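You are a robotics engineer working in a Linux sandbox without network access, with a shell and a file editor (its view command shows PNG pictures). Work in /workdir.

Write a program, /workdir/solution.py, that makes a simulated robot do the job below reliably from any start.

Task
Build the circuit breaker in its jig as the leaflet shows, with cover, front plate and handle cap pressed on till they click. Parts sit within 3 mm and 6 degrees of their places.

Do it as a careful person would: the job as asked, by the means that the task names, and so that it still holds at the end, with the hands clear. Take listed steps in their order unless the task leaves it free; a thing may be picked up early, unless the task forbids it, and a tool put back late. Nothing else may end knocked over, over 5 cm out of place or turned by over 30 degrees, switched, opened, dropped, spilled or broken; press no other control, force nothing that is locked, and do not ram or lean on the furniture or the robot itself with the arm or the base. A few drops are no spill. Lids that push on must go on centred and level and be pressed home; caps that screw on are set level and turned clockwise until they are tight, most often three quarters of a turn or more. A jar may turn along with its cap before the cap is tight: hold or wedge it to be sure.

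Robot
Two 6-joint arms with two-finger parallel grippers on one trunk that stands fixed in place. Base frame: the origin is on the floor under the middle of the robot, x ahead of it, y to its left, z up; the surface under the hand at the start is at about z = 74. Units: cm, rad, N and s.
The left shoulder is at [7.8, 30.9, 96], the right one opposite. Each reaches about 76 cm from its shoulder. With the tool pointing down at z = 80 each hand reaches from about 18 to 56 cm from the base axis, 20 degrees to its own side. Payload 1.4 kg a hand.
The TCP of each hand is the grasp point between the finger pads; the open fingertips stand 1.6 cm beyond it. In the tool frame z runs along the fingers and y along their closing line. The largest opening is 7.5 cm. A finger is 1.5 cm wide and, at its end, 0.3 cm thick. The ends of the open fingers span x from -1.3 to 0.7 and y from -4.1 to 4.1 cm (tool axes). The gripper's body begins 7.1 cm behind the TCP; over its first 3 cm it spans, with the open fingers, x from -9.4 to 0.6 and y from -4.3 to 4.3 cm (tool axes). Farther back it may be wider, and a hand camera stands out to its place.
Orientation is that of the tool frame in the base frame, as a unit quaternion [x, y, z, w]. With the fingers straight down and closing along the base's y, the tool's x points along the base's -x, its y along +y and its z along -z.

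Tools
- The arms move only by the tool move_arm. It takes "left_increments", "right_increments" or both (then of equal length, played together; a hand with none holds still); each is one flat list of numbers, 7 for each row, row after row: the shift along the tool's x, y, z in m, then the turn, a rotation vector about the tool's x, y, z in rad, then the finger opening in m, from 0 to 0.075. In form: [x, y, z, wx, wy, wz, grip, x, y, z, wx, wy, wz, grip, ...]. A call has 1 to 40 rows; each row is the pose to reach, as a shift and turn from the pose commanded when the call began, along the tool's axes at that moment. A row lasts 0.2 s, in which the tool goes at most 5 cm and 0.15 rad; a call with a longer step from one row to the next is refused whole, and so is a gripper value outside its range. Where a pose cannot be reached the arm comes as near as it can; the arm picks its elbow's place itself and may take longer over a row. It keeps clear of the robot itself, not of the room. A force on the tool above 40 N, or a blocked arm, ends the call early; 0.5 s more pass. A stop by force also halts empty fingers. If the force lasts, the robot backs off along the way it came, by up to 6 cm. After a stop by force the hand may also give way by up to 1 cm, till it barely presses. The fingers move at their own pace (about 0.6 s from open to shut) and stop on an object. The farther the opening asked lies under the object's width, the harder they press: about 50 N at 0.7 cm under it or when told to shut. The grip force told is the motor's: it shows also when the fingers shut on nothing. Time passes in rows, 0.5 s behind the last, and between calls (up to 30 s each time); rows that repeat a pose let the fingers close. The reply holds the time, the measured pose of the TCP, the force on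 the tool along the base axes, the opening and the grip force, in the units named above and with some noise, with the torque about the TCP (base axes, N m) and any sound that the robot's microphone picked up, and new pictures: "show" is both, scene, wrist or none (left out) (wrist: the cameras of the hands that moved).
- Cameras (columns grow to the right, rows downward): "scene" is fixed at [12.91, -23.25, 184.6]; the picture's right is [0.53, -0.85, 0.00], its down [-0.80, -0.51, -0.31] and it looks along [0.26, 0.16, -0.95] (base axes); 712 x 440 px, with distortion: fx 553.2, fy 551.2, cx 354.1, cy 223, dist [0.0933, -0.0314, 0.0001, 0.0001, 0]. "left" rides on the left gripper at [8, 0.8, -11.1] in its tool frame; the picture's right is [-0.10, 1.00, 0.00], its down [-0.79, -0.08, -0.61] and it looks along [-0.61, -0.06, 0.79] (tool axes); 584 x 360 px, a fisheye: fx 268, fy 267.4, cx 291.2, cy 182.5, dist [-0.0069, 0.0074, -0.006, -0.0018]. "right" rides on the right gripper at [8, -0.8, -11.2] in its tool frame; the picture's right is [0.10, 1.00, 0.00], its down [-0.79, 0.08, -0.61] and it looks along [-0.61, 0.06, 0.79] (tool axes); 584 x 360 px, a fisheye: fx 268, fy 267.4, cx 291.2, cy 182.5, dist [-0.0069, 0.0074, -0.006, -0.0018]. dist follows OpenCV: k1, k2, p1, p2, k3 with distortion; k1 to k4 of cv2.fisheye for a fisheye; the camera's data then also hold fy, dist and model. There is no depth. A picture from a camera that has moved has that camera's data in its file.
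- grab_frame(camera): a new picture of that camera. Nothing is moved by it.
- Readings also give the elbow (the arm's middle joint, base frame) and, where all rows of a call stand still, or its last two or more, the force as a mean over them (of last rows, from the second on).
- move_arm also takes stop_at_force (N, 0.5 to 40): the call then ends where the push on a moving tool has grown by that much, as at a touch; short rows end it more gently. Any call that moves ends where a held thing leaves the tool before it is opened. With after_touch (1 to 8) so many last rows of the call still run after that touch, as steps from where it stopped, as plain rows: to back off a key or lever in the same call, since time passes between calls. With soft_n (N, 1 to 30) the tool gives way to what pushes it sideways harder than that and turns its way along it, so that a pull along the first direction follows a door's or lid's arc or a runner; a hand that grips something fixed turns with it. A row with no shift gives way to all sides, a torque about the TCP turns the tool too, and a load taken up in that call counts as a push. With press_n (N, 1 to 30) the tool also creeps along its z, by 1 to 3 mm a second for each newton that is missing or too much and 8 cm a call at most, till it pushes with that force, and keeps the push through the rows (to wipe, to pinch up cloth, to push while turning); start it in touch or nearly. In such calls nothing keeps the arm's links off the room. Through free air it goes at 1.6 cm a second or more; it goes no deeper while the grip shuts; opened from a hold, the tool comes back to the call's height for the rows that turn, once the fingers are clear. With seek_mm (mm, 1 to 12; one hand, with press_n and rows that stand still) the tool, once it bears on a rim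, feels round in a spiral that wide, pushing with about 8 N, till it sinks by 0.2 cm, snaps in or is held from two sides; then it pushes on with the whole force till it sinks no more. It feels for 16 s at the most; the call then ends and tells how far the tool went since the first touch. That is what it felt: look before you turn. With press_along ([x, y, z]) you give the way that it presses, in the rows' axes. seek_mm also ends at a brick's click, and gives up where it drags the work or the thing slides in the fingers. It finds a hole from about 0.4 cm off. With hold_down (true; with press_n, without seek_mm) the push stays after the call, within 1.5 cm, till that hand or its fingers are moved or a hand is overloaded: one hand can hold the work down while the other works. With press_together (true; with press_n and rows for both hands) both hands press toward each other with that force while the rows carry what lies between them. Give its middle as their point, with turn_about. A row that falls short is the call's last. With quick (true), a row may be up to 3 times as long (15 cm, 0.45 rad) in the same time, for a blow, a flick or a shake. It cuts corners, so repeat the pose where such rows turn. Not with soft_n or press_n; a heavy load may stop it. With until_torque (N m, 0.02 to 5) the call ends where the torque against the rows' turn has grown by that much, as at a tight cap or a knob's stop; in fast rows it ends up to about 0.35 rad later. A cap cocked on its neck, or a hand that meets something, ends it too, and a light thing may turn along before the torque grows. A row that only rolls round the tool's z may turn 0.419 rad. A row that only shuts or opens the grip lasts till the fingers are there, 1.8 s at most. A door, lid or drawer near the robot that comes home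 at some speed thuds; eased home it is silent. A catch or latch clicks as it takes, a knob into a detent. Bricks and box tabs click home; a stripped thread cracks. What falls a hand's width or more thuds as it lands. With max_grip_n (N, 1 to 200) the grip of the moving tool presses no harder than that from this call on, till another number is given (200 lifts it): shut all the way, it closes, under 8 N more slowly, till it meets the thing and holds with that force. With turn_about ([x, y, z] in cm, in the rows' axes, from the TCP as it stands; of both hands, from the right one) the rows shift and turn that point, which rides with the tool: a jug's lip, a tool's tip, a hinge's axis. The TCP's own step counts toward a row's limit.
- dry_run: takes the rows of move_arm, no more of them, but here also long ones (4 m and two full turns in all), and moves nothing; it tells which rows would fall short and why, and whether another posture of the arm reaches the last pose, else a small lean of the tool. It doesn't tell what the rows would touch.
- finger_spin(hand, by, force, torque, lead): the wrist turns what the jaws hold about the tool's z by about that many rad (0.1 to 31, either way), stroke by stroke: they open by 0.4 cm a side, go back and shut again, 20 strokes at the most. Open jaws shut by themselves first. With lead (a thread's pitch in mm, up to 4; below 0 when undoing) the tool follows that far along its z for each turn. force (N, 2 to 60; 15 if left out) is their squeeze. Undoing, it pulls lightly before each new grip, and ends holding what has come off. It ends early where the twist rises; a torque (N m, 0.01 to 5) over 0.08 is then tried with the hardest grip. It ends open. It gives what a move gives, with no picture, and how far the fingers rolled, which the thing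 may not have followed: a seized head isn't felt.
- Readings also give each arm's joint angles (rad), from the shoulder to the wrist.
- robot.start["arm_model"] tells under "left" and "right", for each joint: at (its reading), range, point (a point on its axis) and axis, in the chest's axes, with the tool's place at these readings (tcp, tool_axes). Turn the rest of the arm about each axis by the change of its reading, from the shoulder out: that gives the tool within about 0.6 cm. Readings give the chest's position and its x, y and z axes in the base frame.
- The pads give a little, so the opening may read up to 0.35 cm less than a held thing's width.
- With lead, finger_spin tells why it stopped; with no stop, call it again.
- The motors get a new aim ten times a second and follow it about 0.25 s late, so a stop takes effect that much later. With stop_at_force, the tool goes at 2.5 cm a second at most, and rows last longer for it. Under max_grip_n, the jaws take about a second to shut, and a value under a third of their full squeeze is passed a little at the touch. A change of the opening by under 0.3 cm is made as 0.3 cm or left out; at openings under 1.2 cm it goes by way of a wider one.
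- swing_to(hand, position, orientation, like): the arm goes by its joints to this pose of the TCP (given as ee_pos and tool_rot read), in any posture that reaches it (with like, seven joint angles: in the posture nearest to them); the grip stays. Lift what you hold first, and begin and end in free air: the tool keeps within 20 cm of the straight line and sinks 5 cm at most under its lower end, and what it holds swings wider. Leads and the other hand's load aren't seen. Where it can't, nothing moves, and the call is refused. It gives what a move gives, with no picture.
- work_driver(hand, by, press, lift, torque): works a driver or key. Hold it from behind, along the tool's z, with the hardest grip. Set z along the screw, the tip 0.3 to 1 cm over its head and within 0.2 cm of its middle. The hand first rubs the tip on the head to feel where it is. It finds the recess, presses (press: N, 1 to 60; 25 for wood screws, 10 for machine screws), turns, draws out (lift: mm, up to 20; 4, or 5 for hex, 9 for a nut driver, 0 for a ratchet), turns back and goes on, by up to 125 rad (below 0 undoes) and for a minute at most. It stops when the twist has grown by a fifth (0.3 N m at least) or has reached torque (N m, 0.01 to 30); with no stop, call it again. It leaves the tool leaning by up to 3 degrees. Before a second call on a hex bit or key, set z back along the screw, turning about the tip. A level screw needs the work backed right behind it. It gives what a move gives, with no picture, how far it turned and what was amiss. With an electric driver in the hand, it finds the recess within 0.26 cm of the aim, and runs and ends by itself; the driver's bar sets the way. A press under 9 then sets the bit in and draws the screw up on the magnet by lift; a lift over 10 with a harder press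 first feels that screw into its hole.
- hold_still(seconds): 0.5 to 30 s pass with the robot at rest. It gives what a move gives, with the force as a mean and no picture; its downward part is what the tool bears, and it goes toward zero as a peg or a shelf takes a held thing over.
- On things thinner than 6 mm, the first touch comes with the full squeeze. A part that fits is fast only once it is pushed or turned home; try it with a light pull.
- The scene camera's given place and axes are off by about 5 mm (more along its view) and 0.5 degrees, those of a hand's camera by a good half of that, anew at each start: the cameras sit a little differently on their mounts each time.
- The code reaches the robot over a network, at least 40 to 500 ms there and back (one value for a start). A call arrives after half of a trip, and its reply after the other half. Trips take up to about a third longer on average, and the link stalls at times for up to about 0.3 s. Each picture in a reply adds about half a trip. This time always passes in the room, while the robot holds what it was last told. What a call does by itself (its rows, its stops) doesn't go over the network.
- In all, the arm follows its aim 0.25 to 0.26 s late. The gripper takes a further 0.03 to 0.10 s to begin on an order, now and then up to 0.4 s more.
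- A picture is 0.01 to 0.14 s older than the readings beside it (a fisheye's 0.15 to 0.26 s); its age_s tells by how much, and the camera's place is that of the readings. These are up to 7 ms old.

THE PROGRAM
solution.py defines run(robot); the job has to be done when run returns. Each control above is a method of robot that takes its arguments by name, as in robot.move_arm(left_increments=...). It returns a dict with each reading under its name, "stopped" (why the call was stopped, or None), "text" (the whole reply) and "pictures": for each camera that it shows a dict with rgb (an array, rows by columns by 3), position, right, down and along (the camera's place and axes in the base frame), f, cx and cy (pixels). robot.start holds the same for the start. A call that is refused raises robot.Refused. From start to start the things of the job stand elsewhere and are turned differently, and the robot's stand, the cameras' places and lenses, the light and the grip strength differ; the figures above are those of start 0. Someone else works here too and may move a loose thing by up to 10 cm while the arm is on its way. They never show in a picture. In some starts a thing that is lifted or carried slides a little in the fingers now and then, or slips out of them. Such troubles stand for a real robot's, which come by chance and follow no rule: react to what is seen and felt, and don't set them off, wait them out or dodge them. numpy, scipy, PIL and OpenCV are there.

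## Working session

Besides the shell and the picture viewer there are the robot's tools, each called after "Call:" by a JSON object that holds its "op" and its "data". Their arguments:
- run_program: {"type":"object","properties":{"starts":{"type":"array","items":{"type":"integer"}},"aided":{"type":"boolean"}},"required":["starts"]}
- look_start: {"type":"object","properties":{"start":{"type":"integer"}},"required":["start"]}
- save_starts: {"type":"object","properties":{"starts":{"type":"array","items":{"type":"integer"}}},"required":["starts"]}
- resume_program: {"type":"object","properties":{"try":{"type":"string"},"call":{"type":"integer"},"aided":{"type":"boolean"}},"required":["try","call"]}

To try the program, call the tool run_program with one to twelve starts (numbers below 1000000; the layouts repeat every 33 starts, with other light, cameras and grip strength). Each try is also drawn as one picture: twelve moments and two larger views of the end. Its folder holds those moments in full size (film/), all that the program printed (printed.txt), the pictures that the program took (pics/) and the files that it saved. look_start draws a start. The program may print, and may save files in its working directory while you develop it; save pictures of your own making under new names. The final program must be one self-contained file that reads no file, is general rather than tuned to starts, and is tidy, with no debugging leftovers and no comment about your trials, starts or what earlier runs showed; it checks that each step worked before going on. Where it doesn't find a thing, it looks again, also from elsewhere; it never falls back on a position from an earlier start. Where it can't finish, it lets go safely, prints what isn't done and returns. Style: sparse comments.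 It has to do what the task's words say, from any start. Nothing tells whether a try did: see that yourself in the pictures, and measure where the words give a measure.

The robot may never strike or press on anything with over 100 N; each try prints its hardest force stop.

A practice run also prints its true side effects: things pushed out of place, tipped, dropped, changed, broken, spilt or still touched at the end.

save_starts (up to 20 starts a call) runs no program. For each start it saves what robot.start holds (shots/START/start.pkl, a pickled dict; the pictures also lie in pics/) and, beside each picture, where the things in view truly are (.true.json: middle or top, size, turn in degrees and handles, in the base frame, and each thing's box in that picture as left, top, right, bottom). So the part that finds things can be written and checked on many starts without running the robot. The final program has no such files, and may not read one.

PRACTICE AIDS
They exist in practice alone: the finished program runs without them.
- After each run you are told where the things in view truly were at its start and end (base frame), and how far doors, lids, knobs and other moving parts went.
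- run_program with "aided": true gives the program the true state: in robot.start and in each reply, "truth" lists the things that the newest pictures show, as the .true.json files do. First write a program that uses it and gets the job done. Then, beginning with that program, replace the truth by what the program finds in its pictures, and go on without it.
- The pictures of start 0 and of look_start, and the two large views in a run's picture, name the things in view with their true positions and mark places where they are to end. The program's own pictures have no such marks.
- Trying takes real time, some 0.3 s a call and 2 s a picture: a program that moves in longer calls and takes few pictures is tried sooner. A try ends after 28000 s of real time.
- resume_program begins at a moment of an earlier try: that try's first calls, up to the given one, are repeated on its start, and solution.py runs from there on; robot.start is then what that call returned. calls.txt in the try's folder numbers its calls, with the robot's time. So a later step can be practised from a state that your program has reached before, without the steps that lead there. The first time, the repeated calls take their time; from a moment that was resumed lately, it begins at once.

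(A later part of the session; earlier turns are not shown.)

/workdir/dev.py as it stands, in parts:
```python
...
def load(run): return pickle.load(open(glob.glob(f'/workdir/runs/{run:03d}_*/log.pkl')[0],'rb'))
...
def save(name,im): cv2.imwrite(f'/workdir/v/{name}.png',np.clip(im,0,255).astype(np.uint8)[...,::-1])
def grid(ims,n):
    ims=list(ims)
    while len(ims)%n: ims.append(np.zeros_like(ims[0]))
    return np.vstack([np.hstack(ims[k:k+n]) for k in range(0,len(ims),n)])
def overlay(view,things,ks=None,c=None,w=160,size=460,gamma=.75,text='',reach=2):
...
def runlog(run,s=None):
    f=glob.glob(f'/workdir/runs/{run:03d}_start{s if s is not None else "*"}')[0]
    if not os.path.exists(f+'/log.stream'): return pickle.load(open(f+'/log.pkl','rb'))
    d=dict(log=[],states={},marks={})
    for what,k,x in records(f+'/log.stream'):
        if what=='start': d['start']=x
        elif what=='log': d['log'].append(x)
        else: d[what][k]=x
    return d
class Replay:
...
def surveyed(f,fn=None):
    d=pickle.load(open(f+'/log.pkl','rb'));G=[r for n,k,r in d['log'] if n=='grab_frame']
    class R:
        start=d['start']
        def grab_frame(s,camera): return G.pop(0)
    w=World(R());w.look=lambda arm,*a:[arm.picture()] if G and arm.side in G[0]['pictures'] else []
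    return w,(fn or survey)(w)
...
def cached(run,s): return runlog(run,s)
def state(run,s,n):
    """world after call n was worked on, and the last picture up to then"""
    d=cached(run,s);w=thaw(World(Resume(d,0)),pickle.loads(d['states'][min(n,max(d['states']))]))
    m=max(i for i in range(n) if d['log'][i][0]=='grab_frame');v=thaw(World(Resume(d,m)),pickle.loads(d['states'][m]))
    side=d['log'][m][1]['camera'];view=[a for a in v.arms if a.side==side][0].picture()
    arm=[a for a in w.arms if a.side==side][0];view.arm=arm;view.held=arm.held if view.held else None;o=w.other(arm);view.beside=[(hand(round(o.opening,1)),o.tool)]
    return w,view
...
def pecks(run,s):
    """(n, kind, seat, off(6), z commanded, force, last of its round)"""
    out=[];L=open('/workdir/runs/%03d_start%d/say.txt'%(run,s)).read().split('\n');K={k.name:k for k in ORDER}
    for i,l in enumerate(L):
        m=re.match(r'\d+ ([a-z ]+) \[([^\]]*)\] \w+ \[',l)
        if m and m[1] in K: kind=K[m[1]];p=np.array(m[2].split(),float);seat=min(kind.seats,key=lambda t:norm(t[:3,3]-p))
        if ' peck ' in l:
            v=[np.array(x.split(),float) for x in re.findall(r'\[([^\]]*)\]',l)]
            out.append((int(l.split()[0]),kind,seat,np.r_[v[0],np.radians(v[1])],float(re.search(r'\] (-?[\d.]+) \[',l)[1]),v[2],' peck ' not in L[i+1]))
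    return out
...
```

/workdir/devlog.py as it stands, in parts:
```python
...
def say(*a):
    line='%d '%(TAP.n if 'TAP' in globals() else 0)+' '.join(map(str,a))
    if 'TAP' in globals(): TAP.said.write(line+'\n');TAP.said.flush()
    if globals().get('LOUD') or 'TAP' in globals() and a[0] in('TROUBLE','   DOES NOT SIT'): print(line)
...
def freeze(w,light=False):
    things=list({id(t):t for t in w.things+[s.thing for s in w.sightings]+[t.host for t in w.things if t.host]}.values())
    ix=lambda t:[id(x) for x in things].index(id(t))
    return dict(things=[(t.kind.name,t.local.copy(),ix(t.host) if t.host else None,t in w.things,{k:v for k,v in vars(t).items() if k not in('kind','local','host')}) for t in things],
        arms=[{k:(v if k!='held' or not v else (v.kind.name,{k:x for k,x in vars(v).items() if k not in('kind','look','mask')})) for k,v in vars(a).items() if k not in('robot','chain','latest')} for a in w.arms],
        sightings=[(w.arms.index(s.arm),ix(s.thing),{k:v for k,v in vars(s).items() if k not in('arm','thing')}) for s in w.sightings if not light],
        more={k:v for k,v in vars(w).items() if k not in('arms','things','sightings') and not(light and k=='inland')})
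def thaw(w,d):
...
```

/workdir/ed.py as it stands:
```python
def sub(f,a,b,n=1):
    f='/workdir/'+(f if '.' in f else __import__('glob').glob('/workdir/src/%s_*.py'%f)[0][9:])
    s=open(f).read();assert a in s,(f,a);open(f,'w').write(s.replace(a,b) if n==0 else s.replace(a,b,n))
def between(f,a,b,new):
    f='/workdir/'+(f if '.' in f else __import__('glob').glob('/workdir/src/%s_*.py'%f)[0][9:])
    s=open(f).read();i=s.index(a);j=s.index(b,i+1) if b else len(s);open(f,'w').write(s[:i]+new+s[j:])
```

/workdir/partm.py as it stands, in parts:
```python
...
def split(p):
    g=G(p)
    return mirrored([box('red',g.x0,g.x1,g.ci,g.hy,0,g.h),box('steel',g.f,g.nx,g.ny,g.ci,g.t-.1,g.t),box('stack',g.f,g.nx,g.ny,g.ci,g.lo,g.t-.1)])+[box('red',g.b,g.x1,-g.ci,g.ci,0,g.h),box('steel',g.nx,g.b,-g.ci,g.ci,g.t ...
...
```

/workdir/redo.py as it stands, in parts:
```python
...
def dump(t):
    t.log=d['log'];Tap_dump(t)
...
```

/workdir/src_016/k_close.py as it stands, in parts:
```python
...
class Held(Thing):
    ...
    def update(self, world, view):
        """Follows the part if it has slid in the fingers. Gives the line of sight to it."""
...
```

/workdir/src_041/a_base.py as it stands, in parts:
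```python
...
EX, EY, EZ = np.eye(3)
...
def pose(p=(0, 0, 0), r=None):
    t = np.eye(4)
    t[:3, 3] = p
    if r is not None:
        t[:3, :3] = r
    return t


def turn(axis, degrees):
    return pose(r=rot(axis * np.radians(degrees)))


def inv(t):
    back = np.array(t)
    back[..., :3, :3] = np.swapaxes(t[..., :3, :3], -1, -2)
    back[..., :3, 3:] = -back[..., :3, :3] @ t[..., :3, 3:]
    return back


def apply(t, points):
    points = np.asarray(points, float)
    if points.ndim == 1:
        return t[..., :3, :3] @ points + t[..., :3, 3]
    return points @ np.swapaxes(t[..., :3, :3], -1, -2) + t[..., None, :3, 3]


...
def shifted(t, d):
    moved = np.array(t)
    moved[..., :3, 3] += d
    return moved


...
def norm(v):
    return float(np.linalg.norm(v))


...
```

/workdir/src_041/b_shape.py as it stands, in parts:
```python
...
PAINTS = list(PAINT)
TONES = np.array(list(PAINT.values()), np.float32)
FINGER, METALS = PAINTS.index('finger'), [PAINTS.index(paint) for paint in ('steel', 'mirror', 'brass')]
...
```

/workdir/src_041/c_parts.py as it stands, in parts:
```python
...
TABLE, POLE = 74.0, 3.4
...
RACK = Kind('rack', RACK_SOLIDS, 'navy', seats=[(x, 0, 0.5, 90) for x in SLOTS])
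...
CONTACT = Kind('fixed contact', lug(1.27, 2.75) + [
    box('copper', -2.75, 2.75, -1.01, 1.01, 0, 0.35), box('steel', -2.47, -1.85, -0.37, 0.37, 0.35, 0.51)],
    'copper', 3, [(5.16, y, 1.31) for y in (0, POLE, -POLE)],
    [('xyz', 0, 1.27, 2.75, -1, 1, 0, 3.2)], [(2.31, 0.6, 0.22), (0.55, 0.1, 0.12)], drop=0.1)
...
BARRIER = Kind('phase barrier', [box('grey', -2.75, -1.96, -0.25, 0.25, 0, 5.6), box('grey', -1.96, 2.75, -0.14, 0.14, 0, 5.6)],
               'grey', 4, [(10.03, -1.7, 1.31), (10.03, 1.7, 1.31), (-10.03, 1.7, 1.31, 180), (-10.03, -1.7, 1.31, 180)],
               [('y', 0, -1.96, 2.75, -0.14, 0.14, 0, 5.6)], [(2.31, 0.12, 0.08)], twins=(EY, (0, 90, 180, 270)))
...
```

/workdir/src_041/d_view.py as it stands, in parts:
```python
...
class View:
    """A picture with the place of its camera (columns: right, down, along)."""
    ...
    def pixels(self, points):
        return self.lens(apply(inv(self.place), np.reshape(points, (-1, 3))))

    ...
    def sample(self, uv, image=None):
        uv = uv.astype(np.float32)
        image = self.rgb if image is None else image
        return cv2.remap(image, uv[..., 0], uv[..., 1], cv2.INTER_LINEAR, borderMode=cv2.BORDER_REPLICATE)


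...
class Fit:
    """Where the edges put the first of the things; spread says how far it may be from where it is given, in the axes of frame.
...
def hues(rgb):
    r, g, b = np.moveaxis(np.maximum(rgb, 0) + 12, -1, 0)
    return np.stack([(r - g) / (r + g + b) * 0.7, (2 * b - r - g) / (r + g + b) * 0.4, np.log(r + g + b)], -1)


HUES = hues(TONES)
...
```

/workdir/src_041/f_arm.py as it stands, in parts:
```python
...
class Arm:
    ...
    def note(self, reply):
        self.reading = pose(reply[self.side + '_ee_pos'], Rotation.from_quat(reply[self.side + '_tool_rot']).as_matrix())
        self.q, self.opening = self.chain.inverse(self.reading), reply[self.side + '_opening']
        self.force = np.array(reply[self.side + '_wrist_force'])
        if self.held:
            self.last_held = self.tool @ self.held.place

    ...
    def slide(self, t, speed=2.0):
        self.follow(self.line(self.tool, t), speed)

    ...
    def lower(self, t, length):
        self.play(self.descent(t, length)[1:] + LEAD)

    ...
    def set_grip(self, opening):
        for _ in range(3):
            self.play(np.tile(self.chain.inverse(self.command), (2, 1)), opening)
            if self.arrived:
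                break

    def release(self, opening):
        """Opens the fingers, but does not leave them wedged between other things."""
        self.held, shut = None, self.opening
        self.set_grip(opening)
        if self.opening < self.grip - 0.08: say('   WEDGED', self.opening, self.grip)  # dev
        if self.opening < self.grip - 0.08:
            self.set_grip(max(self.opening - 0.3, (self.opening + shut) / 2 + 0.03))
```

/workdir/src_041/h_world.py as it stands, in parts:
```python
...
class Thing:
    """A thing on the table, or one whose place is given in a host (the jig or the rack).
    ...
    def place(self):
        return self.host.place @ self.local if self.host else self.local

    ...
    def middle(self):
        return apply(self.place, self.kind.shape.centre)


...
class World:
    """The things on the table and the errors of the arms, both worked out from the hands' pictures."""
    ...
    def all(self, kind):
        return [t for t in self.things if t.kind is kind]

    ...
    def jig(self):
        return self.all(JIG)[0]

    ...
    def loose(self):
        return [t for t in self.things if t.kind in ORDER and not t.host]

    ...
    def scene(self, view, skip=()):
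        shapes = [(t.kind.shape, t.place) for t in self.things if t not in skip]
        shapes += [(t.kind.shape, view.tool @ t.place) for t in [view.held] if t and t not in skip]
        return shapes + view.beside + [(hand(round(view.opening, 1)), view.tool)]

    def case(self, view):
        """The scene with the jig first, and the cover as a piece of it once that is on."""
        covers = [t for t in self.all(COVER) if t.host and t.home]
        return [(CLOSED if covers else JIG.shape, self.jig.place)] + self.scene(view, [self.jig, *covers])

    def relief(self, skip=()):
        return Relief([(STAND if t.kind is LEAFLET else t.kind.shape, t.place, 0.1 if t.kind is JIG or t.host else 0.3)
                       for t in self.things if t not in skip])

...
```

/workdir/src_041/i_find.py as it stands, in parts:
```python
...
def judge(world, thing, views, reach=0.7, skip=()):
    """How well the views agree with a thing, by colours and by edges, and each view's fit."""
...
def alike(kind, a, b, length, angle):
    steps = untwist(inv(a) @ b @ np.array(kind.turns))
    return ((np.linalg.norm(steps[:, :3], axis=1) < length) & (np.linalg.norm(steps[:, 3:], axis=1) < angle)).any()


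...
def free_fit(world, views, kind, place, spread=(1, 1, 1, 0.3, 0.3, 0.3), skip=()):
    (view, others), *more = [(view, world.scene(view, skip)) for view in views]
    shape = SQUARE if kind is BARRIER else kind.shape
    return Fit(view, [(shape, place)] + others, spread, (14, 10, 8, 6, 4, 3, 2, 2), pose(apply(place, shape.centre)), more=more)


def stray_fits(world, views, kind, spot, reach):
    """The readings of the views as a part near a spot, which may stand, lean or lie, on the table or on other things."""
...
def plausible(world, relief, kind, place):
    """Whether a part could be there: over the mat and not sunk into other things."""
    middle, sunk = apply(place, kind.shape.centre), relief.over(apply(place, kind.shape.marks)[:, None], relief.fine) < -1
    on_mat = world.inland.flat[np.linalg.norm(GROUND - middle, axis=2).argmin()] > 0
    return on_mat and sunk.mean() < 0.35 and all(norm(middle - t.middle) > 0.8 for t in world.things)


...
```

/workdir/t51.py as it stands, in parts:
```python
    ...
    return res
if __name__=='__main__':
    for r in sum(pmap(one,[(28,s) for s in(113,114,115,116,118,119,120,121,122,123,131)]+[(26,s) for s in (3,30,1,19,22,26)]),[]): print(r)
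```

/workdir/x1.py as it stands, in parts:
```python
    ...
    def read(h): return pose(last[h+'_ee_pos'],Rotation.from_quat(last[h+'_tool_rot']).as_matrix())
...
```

```bash
cd /workdir; ./py <<'E'
import dev;from dev import *
dev.LOUD=False
for run,s,a,b in((41,164,110,119),(31,46,122,130)):
  d=cached(run,s)
  for i in range(a,b):
    n,kw,r=d['log'][i]
    if n=='move_arm':
        h='left' if 'left_increments' in kw else 'right';R=np.reshape(kw[h+'_increments'],(-1,7))
        print(i+1,h,len(R),'asked %.2f'%(R[-1,6]*100),'reads',r[h+'_opening'],r[h+'_finger_force'],r[h+'_ee_pos'],r[h+'_wrist_force'],[l for l in r['text'].split('\n') if 'open' in l.lower() and '_opening' not in l][:2])
E
```

```text
111 left 6 asked 0.00 reads 1.92 51.3 [61.42, -2.22, 79.74] [-1.9, 1.6, 4.8] []
112 left 1 asked 0.00 reads 1.92 51.0 [61.52, -1.97, 79.86] [-3.3, 2.8, -0.5] []
113 left 2 asked 3.42 reads 2.15 0.1 [61.49, -1.88, 79.86] [-3.5, 1.6, -0.1] []
114 left 2 asked 2.06 reads 2.0 6.4 [61.51, -1.92, 79.85] [-3.4, 1.0, 0.5] []
115 left 7 asked 2.06 reads 2.0 6.1 [61.36, -1.75, 81.5] [-0.4, 0.1, -1.9] []
117 right 22 asked 3.79 reads 3.77 0.1 [20.08, -55.01, 97.84] [1.6, -2.0, 1.3] []
118 left 10 asked 2.06 reads 2.0 5.8 [57.37, -1.34, 84.85] [0.0, 0.7, -2.2] []
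119 left 2 asked 7.50 reads 7.47 0.1 [57.41, -1.38, 84.94] [0.6, -0.7, -0.8] []
123 right 4 asked 0.00 reads 1.91 55.8 [61.99, -8.43, 79.89] [-0.8, -0.3, 6.0] []
124 right 1 asked 0.00 reads 1.91 56.0 [61.98, -8.42, 80.03] [-3.6, -0.1, 0.4] []
125 right 2 asked 2.51 reads 2.2 0.1 [61.97, -8.44, 80.02] [-3.3, -1.8, 0.2] []
126 right 2 asked 2.08 reads 1.98 5.7 [62.03, -8.39, 80.06] [1.9, 1.0, 1.7] []
127 right 7 asked 2.08 reads 1.98 5.9 [61.66, -8.52, 81.5] [0.1, -0.4, -2.0] []
129 left 25 asked 3.84 reads 3.85 0.0 [20.07, 55.73, 97.81] [1.4, 1.5, 1.4] []
130 right 8 asked 2.08 reads 1.98 5.9 [57.69, -8.29, 84.98] [4.0, 2.3, -0.5] []
```

```bash
cd /workdir; cat > /tmp/s164.py <<'E'
import dev;from dev import *
dev.LOUD=False
N=(251,253,255,258,260)
w,_=state(41,164,260)
views=[]
for n in N:
    v=state(41,164,n)[1];v.arm=[a for a in w.arms if a.side==v.arm.side][0];v.beside=[];views.append(v)
for t in w.loose():
    if t.kind is CONTACT: w.things.remove(t)
kind=CONTACT
guess=pose((55.7,-0.55,78.3))@turn(EZ,3)@turn(EY,85)@pose(-kind.shape.centre)
f=free_fit(w,views,kind,guess);print('true',f.score,f.seen,apply(f.place,kind.shape.centre),f.place[2,:3],f.place[:3,2])
print('judge',judge(w,Thing(kind,f.place),views,0.4)[0], plausible(w,w.relief(),kind,f.place))
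save('t164b',grid([overlay(v,[(kind.shape,f.place)]+w.scene(v),[0],None,150,300) for v in views],5))
for spot,reach in (((55.6,-0.36),5),((60.5,-3.5),8),((50.5,-3.5),8)):
  t0=time.time()
  F=sorted(stray_fits(w,views,kind,np.r_[spot,TABLE],reach),key=lambda f:-f.score*f.seen)
  print(spot,len(F),'%.0fs'%(time.time()-t0))
  for x in F[:5]: print('  %.2f %d'%(x.score,x.seen),apply(x.place,kind.shape.centre),x.place[2,:3],x.place[:3,2])
E
./py < /tmp/s164.py
```

```text
true 0.42285221131931544 422.54085698900974 [55.6  -0.56 78.28] [-0.99 -0.02  0.17] [0.98 0.11 0.17]
judge 0.32391594595143613 True
(55.6, -0.36) 17 4s
  0.19 486 [55.23 -4.88 78.27] [0.85 0.52 0.09] [ 0.99 -0.08  0.09]
  0.15 555 [55.27 -4.49 77.8 ] [ 0.45  0.88 -0.14] [ 0.99  0.06 -0.14]
  0.16 518 [55.73 -4.02 77.57] [0.72 0.7  0.01] [1.   0.03 0.01]
  0.15 544 [54.53 -4.58 78.24] [0.91 0.41 0.02] [1.   0.01 0.02]
  0.18 421 [55.05 -3.41 77.11] [ 0.87  0.4  -0.29] [ 0.92 -0.28 -0.29]
(60.5, -3.5) 13 5s
  0.22 550 [55.33 -4.77 78.21] [0.85 0.53 0.02] [1.   0.02 0.02]
  0.22 545 [55.33 -4.78 78.21] [0.85 0.53 0.02] [1.   0.02 0.02]
  0.21 528 [55.62 -4.79 78.22] [0.85 0.51 0.17] [ 0.96 -0.22  0.17]
  0.18 478 [55.94 -5.08 78.53] [0.71 0.61 0.35] [ 0.94 -0.02  0.35]
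  0.15 521 [55.44 -2.82 77.14] [ 0.88  0.46 -0.11] [ 0.98 -0.16 -0.11]
(50.5, -3.5) 11 4s
  0.30 114 [ 77.31 -19.35  81.54] [ 0.2   0.17 -0.97] [-0.22 -0.14 -0.97]
  0.11 249 [43.66 -5.26 80.67] [-0.09  0.96  0.25] [0.28 0.93 0.25]
  0.27 77 [41.09 -5.1  78.45] [-0.01  0.93  0.36] [0.41 0.84 0.36]
  0.19 95 [36.02 13.24 75.31] [ 0.63 -0.6  -0.49] [ 0.7  -0.52 -0.49]
  0.16 90 [37.33  5.42 76.78] [ 0.08 -0.77  0.64] [0.76 0.15 0.64]
```

View /workdir/v/t164b.png

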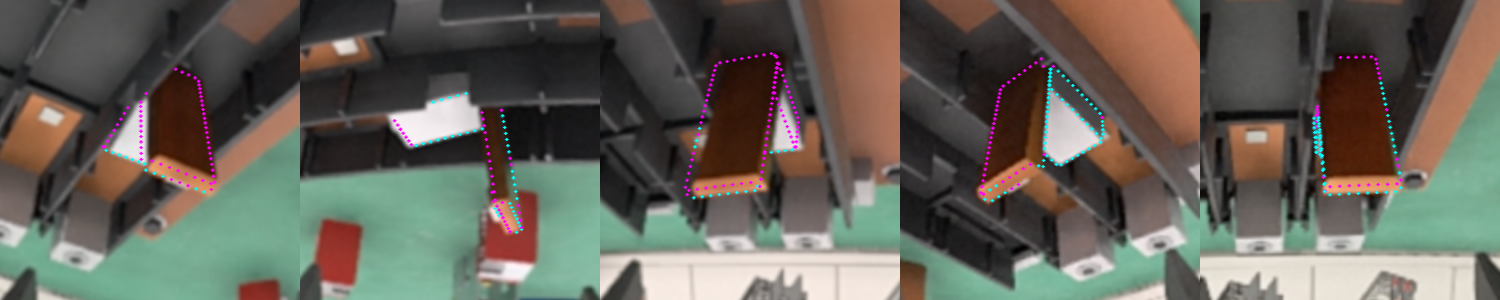

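```bash
cd /workdir; cat src/b_shape.py | sed -n '1,60p'; sed -n '1,/^def search/p' src/d_view.py
```

```text
# ---------------------------------------------------------------- shapes

PAINT = {  # colour of an upper face and of a side face, with the mat as it is given here
    'mat': ((100, 160, 130), (65, 104, 85)), 'board': ((150, 88, 63), (84, 55, 38)),
    'black': ((62, 59, 60), (27, 26, 26)), 'hole': ((52, 50, 51), (30, 29, 28)),
    'steel': ((218, 210, 213), (108, 116, 108)), 'copper': ((224, 129, 74), (85, 63, 32)),
    'red': ((232, 74, 70), (121, 34, 27)), 'brown': ((155, 97, 70), (97, 56, 30)),
    'cream': ((243, 230, 210), (132, 125, 100)), 'white': ((250, 240, 243), (134, 134, 128)),
    'orange': ((270, 146, 86), (150, 85, 40)), 'blue': ((105, 143, 222), (19, 66, 124)),
    'navy': ((51, 93, 170), (12, 40, 88)), 'yellow': ((258, 220, 78), (140, 118, 22)),
    'grey': ((165, 162, 165), (78, 83, 91)), 'mirror': ((185, 182, 183), (83, 107, 94)),
    'slate': ((80, 76, 78), (37, 34, 31)), 'brass': ((163, 140, 76), (95, 97, 43)),
    'stack': ((110, 112, 114), (62, 62, 60)), 'paper': ((230, 214, 203), (200, 188, 176)),
    'finger': ((55, 55, 55), (50, 52, 51)),
}
PAINTS = list(PAINT)
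TONES = np.array(list(PAINT.values()), np.float32)
FINGER, METALS = PAINTS.index('finger'), [PAINTS.index(paint) for paint in ('steel', 'mirror', 'brass')]


def box(paint, x0, x1, y0, y1, z0, z1):
    return paint, np.array(list(itertools.product((x0, x1), (y0, y1), (z0, z1))), float)


def patch(paint, x0, x1, y0, y1, z):
    return box(paint, x0, x1, y0, y1, z - 0.01, z + 0.01)


def peg(paint, centre, radius, length, axis=2, sides=8):
    a = (np.arange(sides) + 0.5) * 2 * np.pi / sides
    ring = [(radius * np.cos(t), radius * np.sin(t), h) for h in (0, length) for t in a]
    return paint, np.roll(np.array(ring), axis + 1, axis=1) + centre


def mirrored(solids, axis=1):
    return solids + [(paint, v * (1 - 2 * np.eye(3)[axis])) for paint, v in solids]


def spread(solids, offsets):
    return [(paint, v + o) for o in offsets for paint, v in solids]


class Shape:
    """A thing made of painted convex solids. plain: it may show brighter or darker than its paints say."""

    def __init__(self, solids, step=0.25, plain=False):
        planes, first, paints, ends, sides, points, base = [], [], [], [], [], [], 0
        for paint, v in solids:
            faces = []
            for eq in ConvexHull(v).equations:
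                if not any(np.abs(eq - f).max() < 1e-6 for f in faces):
                    faces.append(eq)
            faces = np.array(faces)
            on = np.abs(v @ faces[:, :3].T + faces[:, 3]) < 1e-6
            size = np.ptp(v, axis=0)
            thin = int(np.argmin(size))
            for i, j in itertools.combinations(range(len(v)), 2):
                shared = np.flatnonzero(on[i] & on[j])
                doubled = size[thin] < 0.05 and min(v[i, thin], v[j, thin]) < v[:, thin].mean()

# ---------------------------------------------------------------- pictures

class View:
    """A picture with the place of its camera (columns: right, down, along)."""

    def __init__(self, picture):
        self.focal = np.array([picture['f'], picture['fy']], float)
        self.middle = np.array([picture['cx'], picture['cy']], float)
        self.dist, self.fisheye = np.array(picture['dist'], float), picture['model'] == 'fisheye'
        axes = np.array([picture['right'], picture['down'], picture['along']], float).T
        self.told = pose(picture['position'], Rotation.from_matrix(axes).as_matrix())
        self.place = self.told
        rgb = picture['rgb'].astype(np.float32)
        r, g, b = rgb[::3, ::3].reshape(-1, 3).T
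        mat = (g > 1.2 * r) & (g > 1.05 * b) & (g > 50)
        gain = TONES[0, 0] / np.percentile(np.c_[r, g, b][mat], 60, axis=0) if mat.sum() > 200 else 1
        self.rgb = cv2.GaussianBlur((rgb * gain).astype(np.float32), (0, 0), 0.6)

    def bend(self, r):
        k = self.dist
        if self.fisheye:
            return r * (1 + r ** 2 * (k[0] + r ** 2 * (k[1] + r ** 2 * (k[2] + r ** 2 * k[3]))))
        r = np.tan(np.minimum(r, 0.95))
        return r * (1 + r ** 2 * (k[0] + r ** 2 * (k[1] + r ** 2 * k[4])))

    def lens(self, p):
        side = np.maximum(np.hypot(p[:, 0], p[:, 1]), 1e-9)
        angle = np.minimum(np.arctan2(side, p[:, 2]), 1.45)
        return p[:, :2] * (self.bend(angle) / side)[:, None] * self.focal + self.middle

    def pixels(self, points):
        return self.lens(apply(inv(self.place), np.reshape(points, (-1, 3))))

    def rays(self, uv):
        d = (np.reshape(uv, (-1, 2)) - self.middle) / self.focal
        r = np.maximum(np.hypot(d[:, 0], d[:, 1]), 1e-9)
        angles = np.linspace(0, 1.45 if self.fisheye else 0.95, 600)
        a = np.interp(r, self.bend(angles), angles)
        return np.c_[d * (np.sin(a) / r)[:, None], np.cos(a)] @ self.place[:3, :3].T

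    def inside(self, uv, margin=4):
        h, w = self.rgb.shape[:2]
        ok = (uv > margin).all(-1) & (uv[..., 0] < w - 1 - margin) & (uv[..., 1] < h - 1 - margin)
        return ok & (np.linalg.norm(uv - self.middle, axis=-1) < 282 - margin) if self.fisheye else ok

    def sample(self, uv, image=None):
        uv = uv.astype(np.float32)
        image = self.rgb if image is None else image
        return cv2.remap(image, uv[..., 0], uv[..., 1], cv2.INTER_LINEAR, borderMode=cv2.BORDER_REPLICATE)


class Outline:
    """The edges of the first of the things that a view should show, and the change of colour across them."""

    def __init__(self, view, things):
        shape, t = things[0]
        self.view, eye = view, view.place[:3, 3]
        facing = np.r_[shape.planes[:, :3] @ apply(inv(t), eye) + shape.planes[:, 3] > 0, True]
        i = np.flatnonzero(facing[shape.sides].any(1))
        points = apply(t, shape.marks[i])
        uv = view.pixels(points)
        along = (view.pixels(points + shape.tangents[i] @ t[:3, :3].T * 0.01) - uv) * 100
        length = np.linalg.norm(along, axis=1)
        far = np.linalg.norm(points - eye, axis=1)
        scale = view.focal[0] / far
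        ok = view.inside(uv) & (length > 0.3 * scale)
        i, uv, far, length, along = i[ok], uv[ok], far[ok], length[ok], along[ok]
        across = along[:, ::-1] * (1, -1) / length[:, None]
        ok = cast(things, eye, view.rays(uv))[0] > far - 0.06
        i, uv, far, length, across = i[ok], uv[ok], far[ok], length[ok], across[ok]
        met = [cast(things, eye, view.rays(uv + across * s)) for s in (-1.3, 1.3, -3.5, 3.5)]
        change = tone(*met[1][1:3]) - tone(*met[0][1:3])
        contrast = np.linalg.norm(change, axis=1)
        shiny = np.isin(met[0][1], METALS) | np.isin(met[1][1], METALS) | (met[0][1] == met[1][1])
        shiny &= far < 16  # near the hand, its shadow and its mirror image may turn a contrast round
        ok = (contrast > 30) & ((met[0][3] == 0) | (met[1][3] == 0))
        for depth, paint, _, _ in met:
            ok &= (paint != FINGER) | (depth > far)
        self.index, self.across, self.shiny = i[ok], across[ok], shiny[ok] | shape.plain
        self.marks, self.contrast = shape.marks[self.index], contrast[ok]
        self.change = change[ok] / contrast[ok, None]
        self.weight = np.minimum(length[ok] / 12, 1)

    def measure(self, t, reach):
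        """Offsets of the seen edges in pixels, their weights, and how they vary with a twist of the thing."""
        view, n = self.view, self.across
        if not len(n):
            return np.zeros(0), np.zeros(0), np.zeros((0, 6))
        local = inv(view.place) @ t
        p = apply(local, self.marks)
        uv = view.lens(p)
        s = np.arange(-reach - 1.5, reach + 1.6, 0.5)
        line = uv[:, None] + n[:, None] * s[:, None]
        along = n[:, None, ::-1] * (1.2, -1.2)
        profile = (view.sample(line) + view.sample(line + along) + view.sample(line - along)) / 3
        slope = profile[:, 4:] - profile[:, :-4]
        match, strength = (slope * self.change[:, None]).sum(2), np.linalg.norm(slope, axis=2) + 1e-6
        match = np.maximum(match * np.clip(match / strength, 0, 1) ** 2, 0.7 * strength * self.shiny[:, None])
        mid, s = match[:, 1:-1], s[3:-3]
        peak = (mid >= match[:, :-2]) & (mid > match[:, 2:])
        fit = np.minimum(mid / self.contrast[:, None], 0.55) * np.exp(-0.5 * (s / reach) ** 2) * peak
        j, each = fit.argmax(1), np.arange(len(n))
        a, b, c = match[each, j], match[each, j + 1], match[each, j + 2]
        offset = s[j] + 0.25 * (a - c) / np.minimum(a - 2 * b + c, -1e-6)
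        found = (fit[each, j] > 0.08) & (b > 9)
        weight = found * self.weight * np.clip(b / 35, 0, 1) ** 2
        grad = np.stack([((view.lens(p + local[:3, k] * 0.01) - uv) * n).sum(1) * 100 for k in range(3)], 1)
        return np.where(found, offset, 0), weight, np.c_[grad, np.cross(self.marks, grad)]


class Fit:
    """Where the edges put the first of the things; spread says how far it may be from where it is given, in the axes of frame.

    more: further views of it, each with the other things in it.
    """

    def __init__(self, view, things, spread, reaches, frame=None, guess=None, more=()):
        (shape, prior), scenes = things[0], [(view, things[1:]), *more]
        frame = pose(prior[:3, 3]) if frame is None else frame
        stiff = adjoint(inv(frame) @ prior) / np.array(spread)[:, None]
        stiff, t = stiff.T @ stiff, prior if guess is None else guess
        for n, reach in enumerate(reaches):
            if n % 2 == 0:
                outlines = [Outline(view, [(shape, t)] + others) for view, others in scenes]
            offset, weight, slope = map(np.concatenate, zip(*[outline.measure(t, reach) for outline in outlines]))
            step, away = np.zeros(6), untwist(inv(prior) @ t)
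            for tolerance in (0.6, 0.6, 0.3, 0.3, 0.3, 0.3):
                w = weight / (1 + ((offset - slope @ step) / (reach * tolerance)) ** 2) ** 2 / (reach * 0.3) ** 2
                info = slope.T @ (w[:, None] * slope)
                step = np.linalg.solve(info + stiff, slope.T @ (w * offset) - stiff @ away)
            t = t @ twist(step)
        offset = offset - slope @ step
        self.place, self.info, self.pull = t, info, slope.T @ (w * offset)
        marks, shares = map(np.concatenate, zip(*[(outline.marks, outline.weight) for outline in outlines]))
        self.seen, self.focus = shares.sum(), (w @ marks + 1e-6 * shape.centre) / (w.sum() + 1e-6)
        self.score = ((np.abs(offset) < 1) * (weight > 0)) @ shares / max(self.seen, 8)


def hues(rgb):
    r, g, b = np.moveaxis(np.maximum(rgb, 0) + 12, -1, 0)
    return np.stack([(r - g) / (r + g + b) * 0.7, (2 * b - r - g) / (r + g + b) * 0.4, np.log(r + g + b)], -1)


HUES = hues(TONES)


def misfit(seen, paint, side):
    hue = HUES[paint, side]
    strength = norm(hue[:2])
    u, v = hue[:2] / max(strength, 1e-6) if strength else (1, 0)
    white = np.array([(u, v, 0), (-v, u, 0), (0, 0, 1)]).T / (0.022 + 0.2 * strength, 0.022 + 0.06 * strength, 0.3)
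    return np.log1p(np.minimum((((seen - hue) @ white) ** 2).sum(-1), 30) / 2)


def search(view, shape, poses, reach, hidden=(), cells=22, known=()):
```

```bash
cd /workdir; python3 - <<'E'
from ed import *
between('f',"    def release(self, opening):",None,'''    def release(self, opening):
        """Opens the fingers, but does not leave them wedged between other things. With no room at all they come up bit by bit."""
        self.held, shut = None, self.opening
        for _ in range(4):
            self.set_grip(opening)
            if self.opening > self.grip - 0.08:
                return
            say('   WEDGED', self.opening, self.grip)
            self.set_grip(max(self.opening - 0.3, (self.opening + shut) / 2 + 0.03))
            if self.squeeze < 2:
                return
            self.slide(shifted(self.tool, EZ * 0.4), 0.5)
''')
sub('f',"""        self.force = np.array(reply[self.side + '_wrist_force'])
""","""        self.force, self.squeeze = np.array(reply[self.side + '_wrist_force']), reply[self.side + '_finger_force']
""")
E
ls *.py | tr '\n' ' '; grep -H '   astray' runs/0{2[89],3[0-9],4[0-9]}_*/say.txt | awk '{print $1,$3,$4,$5}' | sed 's#runs/##;s#/say.txt##' | awk '{printf "%s %s|",$1,$2}' | cut -c1-4000; echo; ./py <<'E'
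import dev;from dev import *
dev.LOUD=False
d=cached(39,153);print([(l[2]['right_finger_force'],l[2]['left_finger_force'],l[2]['left_opening'],l[2]['right_opening']) for l in d['log'][323:327]])
E
```

```text
an1.py ba.py brief.py crops.py dev.py devlog.py e1.py ed.py fake.py final.py fit2.py fit3.py fit4.py fit5.py fit6.py fit7.py fitfinger.py fitpart.py fk2.py fkfit.py fuse1.py fuse2.py geo.py jigm.py only.py only2.py p1.py p2.py p3.py partm.py redo.py shrink.py slam0.py solution.py stat_end.py stat_sight.py stats1.py stress.py t1.py t10.py t11.py t12.py t13.py t14.py t15.py t16.py t17.py t18.py t19.py t2.py t20.py t21.py t22.py t23.py t24.py t25.py t26.py t27.py t28.py t29.py t3.py t30.py t31.py t4.py t40.py t41.py t42.py t43.py t44.py t45.py t46.py t47.py t48.py t49.py t5.py t50.py t51.py t6.py t60.py t61.py t7.py t8.py t9.py tidy.py tidy_038.py tones.py x1.py x2.py x3.py x4.py x5.py x6.py xlib.py 028_start115:298 contact|028_start115:568 phase|028_start116:372 alarm|028_start117:81 fixed|028_start117:226 fixed|028_start117:353 trip|028_start117:438 trip|028_start117:477 trip|028_start117:506 trip|028_start117:534 trip|028_start117:557 trip|028_start117:584 trip|028_start117:607 trip|028_start117:634 trip|028_start118:149 splitter|028_start119:152 fixed|028_start119:176 fixed|028_start119:327 trip|028_start119:502 cover|028_start120:90 fixed|028_start120:116 fixed|028_start120:313 trip|028_start120:588 phase|028_start120:770 phase|028_start121:225 splitter|028_start121:312 trip|028_start122:235 trip|028_start122:459 handle|028_start122:481 handle|028_start122:550 phase|028_start122:659 phase|028_start123:110 fixed|028_start123:130 fixed|028_start123:270 splitter|029_start124:135 fixed|029_start125:159 splitter|029_start125:304 toggle|029_start125:446 handle|029_start125:485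 handle|029_start125:525 handle|029_start126:101 fixed|029_start127:174 splitter|029_start128:320 alarm|029_start129:88 fixed|029_start129:163 splitter|029_start129:360 toggle|029_start130:61 fixed|029_start132:180 splitter|029_start132:198 splitter|029_start132:235 splitter|029_start132:257 splitter|029_start132:332 trip|029_start132:434 trip|029_start132:997 contact|029_start134:338 toggle|029_start136:231 splitter|029_start136:309 trip|029_start136:600 phase|031_start13:178 splitter|031_start13:191 splitter|031_start13:200 splitter|031_start13:221 splitter|031_start46:168 fixed|031_start46:255 splitter|031_start46:268 splitter|031_start46:280 splitter|031_start46:284 splitter|031_start46:288 splitter|031_start46:292 splitter|031_start46:298 splitter|031_start46:302 splitter|031_start46:306 splitter|031_start46:310 splitter|031_start46:314 splitter|034_start13:174 splitter|034_start13:181 splitter|034_start13:192 splitter|034_start13:196 splitter|034_start13:200 splitter|034_start13:204 splitter|034_start13:208 splitter|034_start13:212 splitter|034_start13:216 splitter|034_start13:220 splitter|034_start13:224 splitter|035_start13:174 splitter|035_start13:178 splitter|035_start13:182 splitter|035_start13:186 splitter|035_start13:190 splitter|035_start13:194 splitter|035_start13:198 splitter|035_start13:202 splitter|035_start13:206 splitter|035_start13:217 splitter|035_start13:221 splitter|036_start13:190 splitter|036_start13:214 splitter|036_start13:234 splitter|037_start46:266 splitter|039_start143:65 fixed|039_start143:123 fixed|039_start149:211 trip|039_start149:235 trip|039_start149:291 trip|039_start149:348 trip|039_start149:493 alarm|039_start150:281 trip|039_start151:97 fixed|039_start153:130 fixed|039_start153:233 splitter|039_start154:233 trip|039_start155:331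 trip|039_start157:107 fixed|039_start157:151 fixed|039_start157:175 fixed|039_start157:223 splitter|039_start157:268 splitter|039_start157:295 splitter|039_start157:338 splitter|039_start158:114 splitter|039_start158:209 trip|039_start158:231 trip|039_start158:253 trip|039_start158:275 trip|039_start158:301 trip|039_start158:323 trip|039_start158:345 trip|039_start158:367 trip|039_start158:389 trip|039_start158:411 trip|040_start158:209 trip|040_start158:232 trip|040_start158:302 trip|040_start158:458 handle|040_start158:481 handle|040_start158:600 phase|041_start160:99 fixed|041_start160:164 fixed|041_start160:188 fixed|041_start160:374 trip|041_start160:399 trip|041_start160:423 trip|041_start160:447 trip|041_start161:96 fixed|041_start161:272 trip|041_start161:396 shunt|041_start162:153 splitter|041_start164:260 fixed|041_start164:302 fixed|041_start164:344 fixed|041_start164:434 fixed|041_start165:195 splitter|041_start165:507 phase|041_start167:67 fixed|041_start167:198 splitter|041_start167:379 toggle|041_start169:264 trip|041_start171:433 handle|

[(53.7, 0.0, 4.78, 2.13), (0.1, 0.0, 4.78, 3.64), (0.1, 0.1, 4.78, 3.46), (0.2, 0.1, 4.78, 3.46)]
```

```bash
cd /workdir; cat stress.py | head -50; cat > strays.py <<'E'
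import dev;from dev import *
dev.LOUD=False
import re
def collect():
    out=[]
    for f in sorted(glob.glob('runs/0[234]*_*/say.txt')):
        run,s=map(int,re.findall(r'\d+',f))
        if run<28 or not os.path.exists(f.replace('say.txt','log.stream')): continue
        L=open(f).read().split('\n');last=None
        for i,l in enumerate(L):
            m=re.match(r'(\d+)    astray ([a-z ]+?) (-?\d\.\d\d) \[([^\]]*)\]',l)
            if not m: continue
            n=int(m[1]);p=np.array(m[4].split(),float)
            if p[2]<76.6 or last is not None and norm(p-last)<1.5: continue
            last=p;start=max(int(x.split()[0]) for x in L[:i] if x and int(x.split()[0])<n)
            d=cached(run,s);G=[k+1 for k in range(start,n) if d['log'][k][0]=='grab_frame']
            if len(G)<2: continue
            w,_=state(run,s,start)
            ts=[t for t in w.things if t.kind.name==m[2] and (t.astray or not t.home or not t.host)]
            if not ts: continue
            t=min(ts,key=lambda t:norm(t.middle-p))
            if norm((t.middle-w.jig.middle)[:2])>12: continue
            views=[]
            for g in G:
                v=state(run,s,g)[1];v.arm=v.arm.side;v.beside=[];v.held=None;views.append(v)
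            nxt=[x for x in L[i+1:i+14] if 'grip' in x or 'TROUBLE' in x or 'held' in x][:2]
            out.append(dict(tag='%d/%d/%d'%(run,s,n),start=start,world=freeze(w,True),ix=w.things.index(t),views=[vars(v) for v in views],said=l[:110],then=nxt,robot=d['start']))
            print(out[-1]['tag'],l[len(m[1])+10:95],[x[3:40] for x in nxt],flush=True)
    pickle.dump(out,open('/tmp/strays.pkl','wb'))
def cases():
    for c in pickle.load(open('/tmp/strays.pkl','rb')):
        class R: start=c['robot']
        w=thaw(World(R()),c['world']);views=[]
        for d in c['views']:
            v=View.__new__(View);vars(v).update(d);v.arm=[a for a in w.arms if a.side==d['arm']][0];views.append(v)
        yield c,w,w.things[c['ix']],views
if __name__=='__main__': collect()
E
timeout 570 python3 strays.py
```

```text
_travel=World.travel;DROPS=[None,0,None];SKIP=[]
_steps=open_steps
def open_steps(world): return [(k,s) for k,s in _steps(world) if not any(s is x for x in SKIP)]
def _drop(world,arm,goal,*a):
    if DROPS[0] is None and world.all(JIG): DROPS[0]=np.random.default_rng(int(world.jig.middle[0]*1e6))
    rng=DROPS[0]
    if arm.held and arm.held is not DROPS[2]:
        DROPS[2]=arm.held
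        if rng.random()<0.3 and DROPS[1]!=len(open_steps(world)):
            DROPS[1]=len(open_steps(world));name=arm.held.kind.name
            world.park(world.other(arm));rows=arm.timed(route(arm,goal,world.relief()),4.0)
            k=min(int(rng.integers(4,9) if rng.random()<0.6 else rng.integers(4,max(len(rows),5))),len(rows)-1)
            arm.play(rows[:k-2]);w=arm.held.width;arm.held=None;arm.play(rows[k-2:k+1],w+2.5);say('DROPPED',name,k,len(rows),arm.tool[:3,3])
            raise Trouble('the %s was dropped'%name,arm.tool[:3,3])
    _travel(world,arm,goal,*a)
World.travel=_drop
_advance=advance
def advance(world):
    kind,seat=open_steps(world)[0]
    try: _advance(world)
    except Trouble as t:
        print('GAVE UP',kind.name,t);say('GAVE UP',kind.name,t);SKIP.append(seat)
        if len(SKIP)>1: raise
28/123/270  splitter pack 1.60 [46.   -8.28 77.83] [0.67 0.69 0.28] | 1.46 [45.87 -8.26 77.97 ['    grip 4.08 of 3.95', '    held 0.27 [-0.  0. -0.] [0. 0. 0.']
29/132/180  splitter pack -0.42 [65.48  4.59 83.25] [ 0.05 -1.    0.02] | -0.53 [64.81  5.65  [' TROUBLE the splitter pack is not whe', '    grip 2.89 of 3.02']
29/132/434  trip unit 1.48 [40.57 -9.4  78.81] [0.09 0.78 0.62] | 1.02 [40.88 -9.37 78.68] [0 ['    grip 2.94 of 2.98', '    held 0.92 [ 0.09  0.08 -0.06] [ 0']
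31/46/168  fixed contact 1.20 [55.12 -9.35 78.33] [-0.21 -0.45  0.87] | 0.32 [ 54.15 -10.74  ['    grip 1.91 of 2.00', '    held 0.55 [-0.18 -0.05  0.13] [-0']
39/158/209  trip unit 1.43 [ 34.54 -13.75  78.75] [0.08 0.86 0.5 ] | 0.62 [ 34.55 -13.64  79. ['    grip 5.05 of 4.25', ' TROUBLE the fingers missed the trip ']
40/158/209  trip unit 1.42 [ 34.54 -13.69  78.66] [0.07 0.87 0.5 ] | 0.54 [ 35.62 -14.25  78. ['    grip 5.05 of 4.25', '    held 0.28 [ 0.  0. -0.] [0. 0. 0.']
41/164/260  fixed contact -0.36 [55.2  -4.87 78.26] [0.85 0.52 0.08] | -0.38 [55.73 -4.03 77. [' TROUBLE the fixed contact is not whe', ' TROUBLE no fixed contact is to be se']
```

```bash
cd /workdir; cat > /tmp/tv.py <<'E'
from strays import *
import dev
def align(world, view):
    fit = Fit(view, world.case(view), (0.3, 0.3, 0.2, 0.004, 0.004, 0.008), (6, 4, 3, 2, 2, 2))
    if fit.score > 0.5 and fit.seen > 150:
        view.place = world.jig.place @ inv(fit.place) @ view.place
    return '%.2f'%fit.score
plain=dev.misfit
COPPER=PAINTS.index('copper')
def dark(seen,paint,side):
    m=plain(seen,paint,side)
    if side and (paint in METALS or paint==COPPER):
        old=HUES[paint,1].copy();HUES[paint,1]=hues(TONES[paint,0]*0.2);m=np.minimum(m,plain(seen,paint,1)+0.3);HUES[paint,1]=old
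    return m
def options(w,t,views):
    kind=t.kind;relief,o=w.relief(w.all(RACK)+w.all(BARRIER)),[]
    for fit in sorted(stray_fits(w,views,kind,np.r_[t.middle[:2],TABLE],5),key=lambda f:-f.score*f.seen):
        place=fit.place
        if len(o)<6 and plausible(w,relief,kind,place) and not any(alike(kind,place,x,0.5,0.2) for _,x,_ in o):
            o.append((judge(w,Thing(kind,place),views,0.4)[0],place,fit.score))
    return ' | '.join('%.2f(%.2f) %s %s'%(s,f,apply(p,kind.shape.centre).round(1),p[2,:3].round(1)) for s,p,f in sorted(o,key=lambda x:-x[0])[:2])
for c,w,t,views in cases():
    if c['tag'].startswith('40'): continue
    w.things.remove(t);print(c['tag'],t.kind.name,t.middle)
    dev.misfit=plain;print('   base ',options(w,t,views))
    dev.misfit=dark;print('   dark ',options(w,t,views))
    print('   ',[align(w,v) for v in views])
    dev.misfit=plain;print('   align',options(w,t,views))
    dev.misfit=dark;print('   both ',options(w,t,views),flush=True)
E
timeout 570 python3 - < /tmp/tv.py; ./py <<'E'
from strays import *
for c,w,t,views in cases():
    if c['tag'].startswith('41'):
        p=pose((55.6,-0.56,78.28))@turn(EZ,6)@turn(EY,80)@pose(-CONTACT.shape.centre)
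        for v in views: print(v.sample(v.pixels(apply(p,np.array([(-1.5,0,0),(0,0,0),(1.5,0,0),(-1.5,0,.35)])))[None]).round().tolist())
E
```

```text
28/123/270 splitter pack [46.   -8.22 77.79]
   base  1.60(0.53) [46.  -8.3 77.8] [0.7 0.7 0.3] | 1.46(0.46) [45.9 -8.3 78. ] [ 0.7 -0.7 -0.3]
   dark  1.60(0.53) [46.  -8.3 77.8] [0.7 0.7 0.3] | 1.46(0.46) [45.9 -8.3 78. ] [ 0.7 -0.7 -0.3]
    ['0.64', '0.68', '0.69', '0.62', '0.64']
   align 1.59(0.74) [45.9 -8.3 77.9] [0.6 0.7 0.3] | 1.48(0.60) [46.  -8.3 77.9] [ 0.6 -0.7 -0.3]
   both  1.60(0.74) [45.9 -8.3 77.9] [0.6 0.7 0.3] | 1.49(0.60) [46.  -8.3 77.9] [ 0.6 -0.7 -0.3]
29/132/180 splitter pack [49.94 -3.98 78.74]
   base  
   dark  
    ['0.72', '0.71', '0.73', '0.71', '0.73', '0.78']
   align 
   both  
29/132/434 trip unit [40.46 -9.6  79.53]
   base  1.48(0.72) [40.6 -9.4 78.8] [0.1 0.8 0.6] | 1.02(0.33) [40.9 -9.4 78.7] [0.3 0.8 0.6]
   dark  1.48(0.72) [40.6 -9.4 78.8] [0.1 0.8 0.6] | 1.03(0.33) [40.9 -9.4 78.7] [0.3 0.8 0.6]
    ['0.61', '0.67', '0.66', '0.63', '0.52']
   align 1.47(0.73) [40.6 -9.4 78.9] [0.1 0.8 0.6] | 0.78(0.26) [41.2 -9.6 78.6] [0.4 0.7 0.6]
   both  1.48(0.73) [40.6 -9.4 78.9] [0.1 0.8 0.6] | 0.79(0.26) [41.2 -9.6 78.6] [0.4 0.7 0.6]
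31/46/168 fixed contact [55.1  -9.41 78.13]
   base  1.20(0.56) [55.1 -9.4 78.3] [-0.2 -0.4  0.9] | 0.32(0.46) [ 54.2 -10.7  75.9] [-0.3  0.5 -0.8]
   dark  1.25(0.56) [55.1 -9.4 78.3] [-0.2 -0.4  0.9] | 0.75(0.33) [55.3 -9.6 78.3] [-0.1 -0.3  1. ]
    ['0.66', '0.77', '0.70', '0.60', '0.64']
   align 1.18(0.75) [55.1 -9.4 78.4] [-0.2 -0.4  0.9] | 0.45(0.52) [ 54.1 -10.8  75.9] [-0.3  0.4 -0.9]
   both  1.26(0.75) [55.1 -9.4 78.4] [-0.2 -0.4  0.9] | 0.50(0.24) [ 55.4 -10.3  77.5] [ 0.2 -0.4  0.9]
39/158/209 trip unit [ 34.57 -13.69  78.58]
   base  1.43(0.64) [ 34.5 -13.7  78.8] [0.1 0.9 0.5] | 0.62(0.39) [ 34.5 -13.6  79. ] [ 0.1 -0.7 -0.7]
   dark  1.44(0.64) [ 34.5 -13.7  78.8] [0.1 0.9 0.5] | 0.64(0.39) [ 34.5 -13.6  79. ] [ 0.1 -0.7 -0.7]
    ['0.69', '0.68', '0.73', '0.66', '0.55']
   align 1.43(0.66) [ 34.5 -13.7  78.9] [0.1 0.9 0.5] | 0.56(0.30) [ 35.5 -14.2  78.2] [ 0.5 -0.7 -0.6]
   both  1.44(0.66) [ 34.5 -13.7  78.9] [0.1 0.9 0.5] | 0.60(0.28) [ 34.8 -13.6  79. ] [ 0.4 -0.6 -0.7]
41/164/260 fixed contact [55.62 -0.36 78.38]
   base  -0.26(0.17) [55.1 -3.4 77.1] [ 0.9  0.4 -0.3] | -0.35(0.14) [55.6 -4.5 77.7] [ 0.5  0.9 -0.1]
   dark  0.89(0.46) [55.7 -0.3 78.2] [-1.  -0.   0.2] | 0.29(0.26) [56.   0.7 77.7] [-1.  -0.1  0.2]
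    ['0.76', '0.72', '0.63', '0.61', '0.75']
   align -0.31(0.15) [55.7 -3.2 77.4] [0.9 0.4 0.1] | -0.36(0.17) [55.7 -5.  78.5] [0.8 0.5 0.2]
   both  0.89(0.61) [55.6 -0.5 78.3] [-1.  -0.   0.2] | -0.18(0.17) [55.7 -5.  78.5] [0.8 0.5 0.2]
[[[39.0, 12.0, 3.0], [35.0, 11.0, 4.0], [31.0, 11.0, 4.0], [45.0, 14.0, 3.0]]]
[[[57.0, 75.0, 55.0], [28.0, 16.0, 12.0], [46.0, 44.0, 45.0], [47.0, 24.0, 8.0]]]
[[[38.0, 14.0, 4.0], [32.0, 11.0, 3.0], [26.0, 9.0, 4.0], [40.0, 15.0, 4.0]]]
[[[31.0, 11.0, 3.0], [29.0, 10.0, 5.0], [27.0, 12.0, 6.0], [36.0, 10.0, 2.0]]]
[[[53.0, 18.0, 4.0], [43.0, 11.0, 2.0], [36.0, 9.0, 3.0], [54.0, 16.0, 3.0]]]
```

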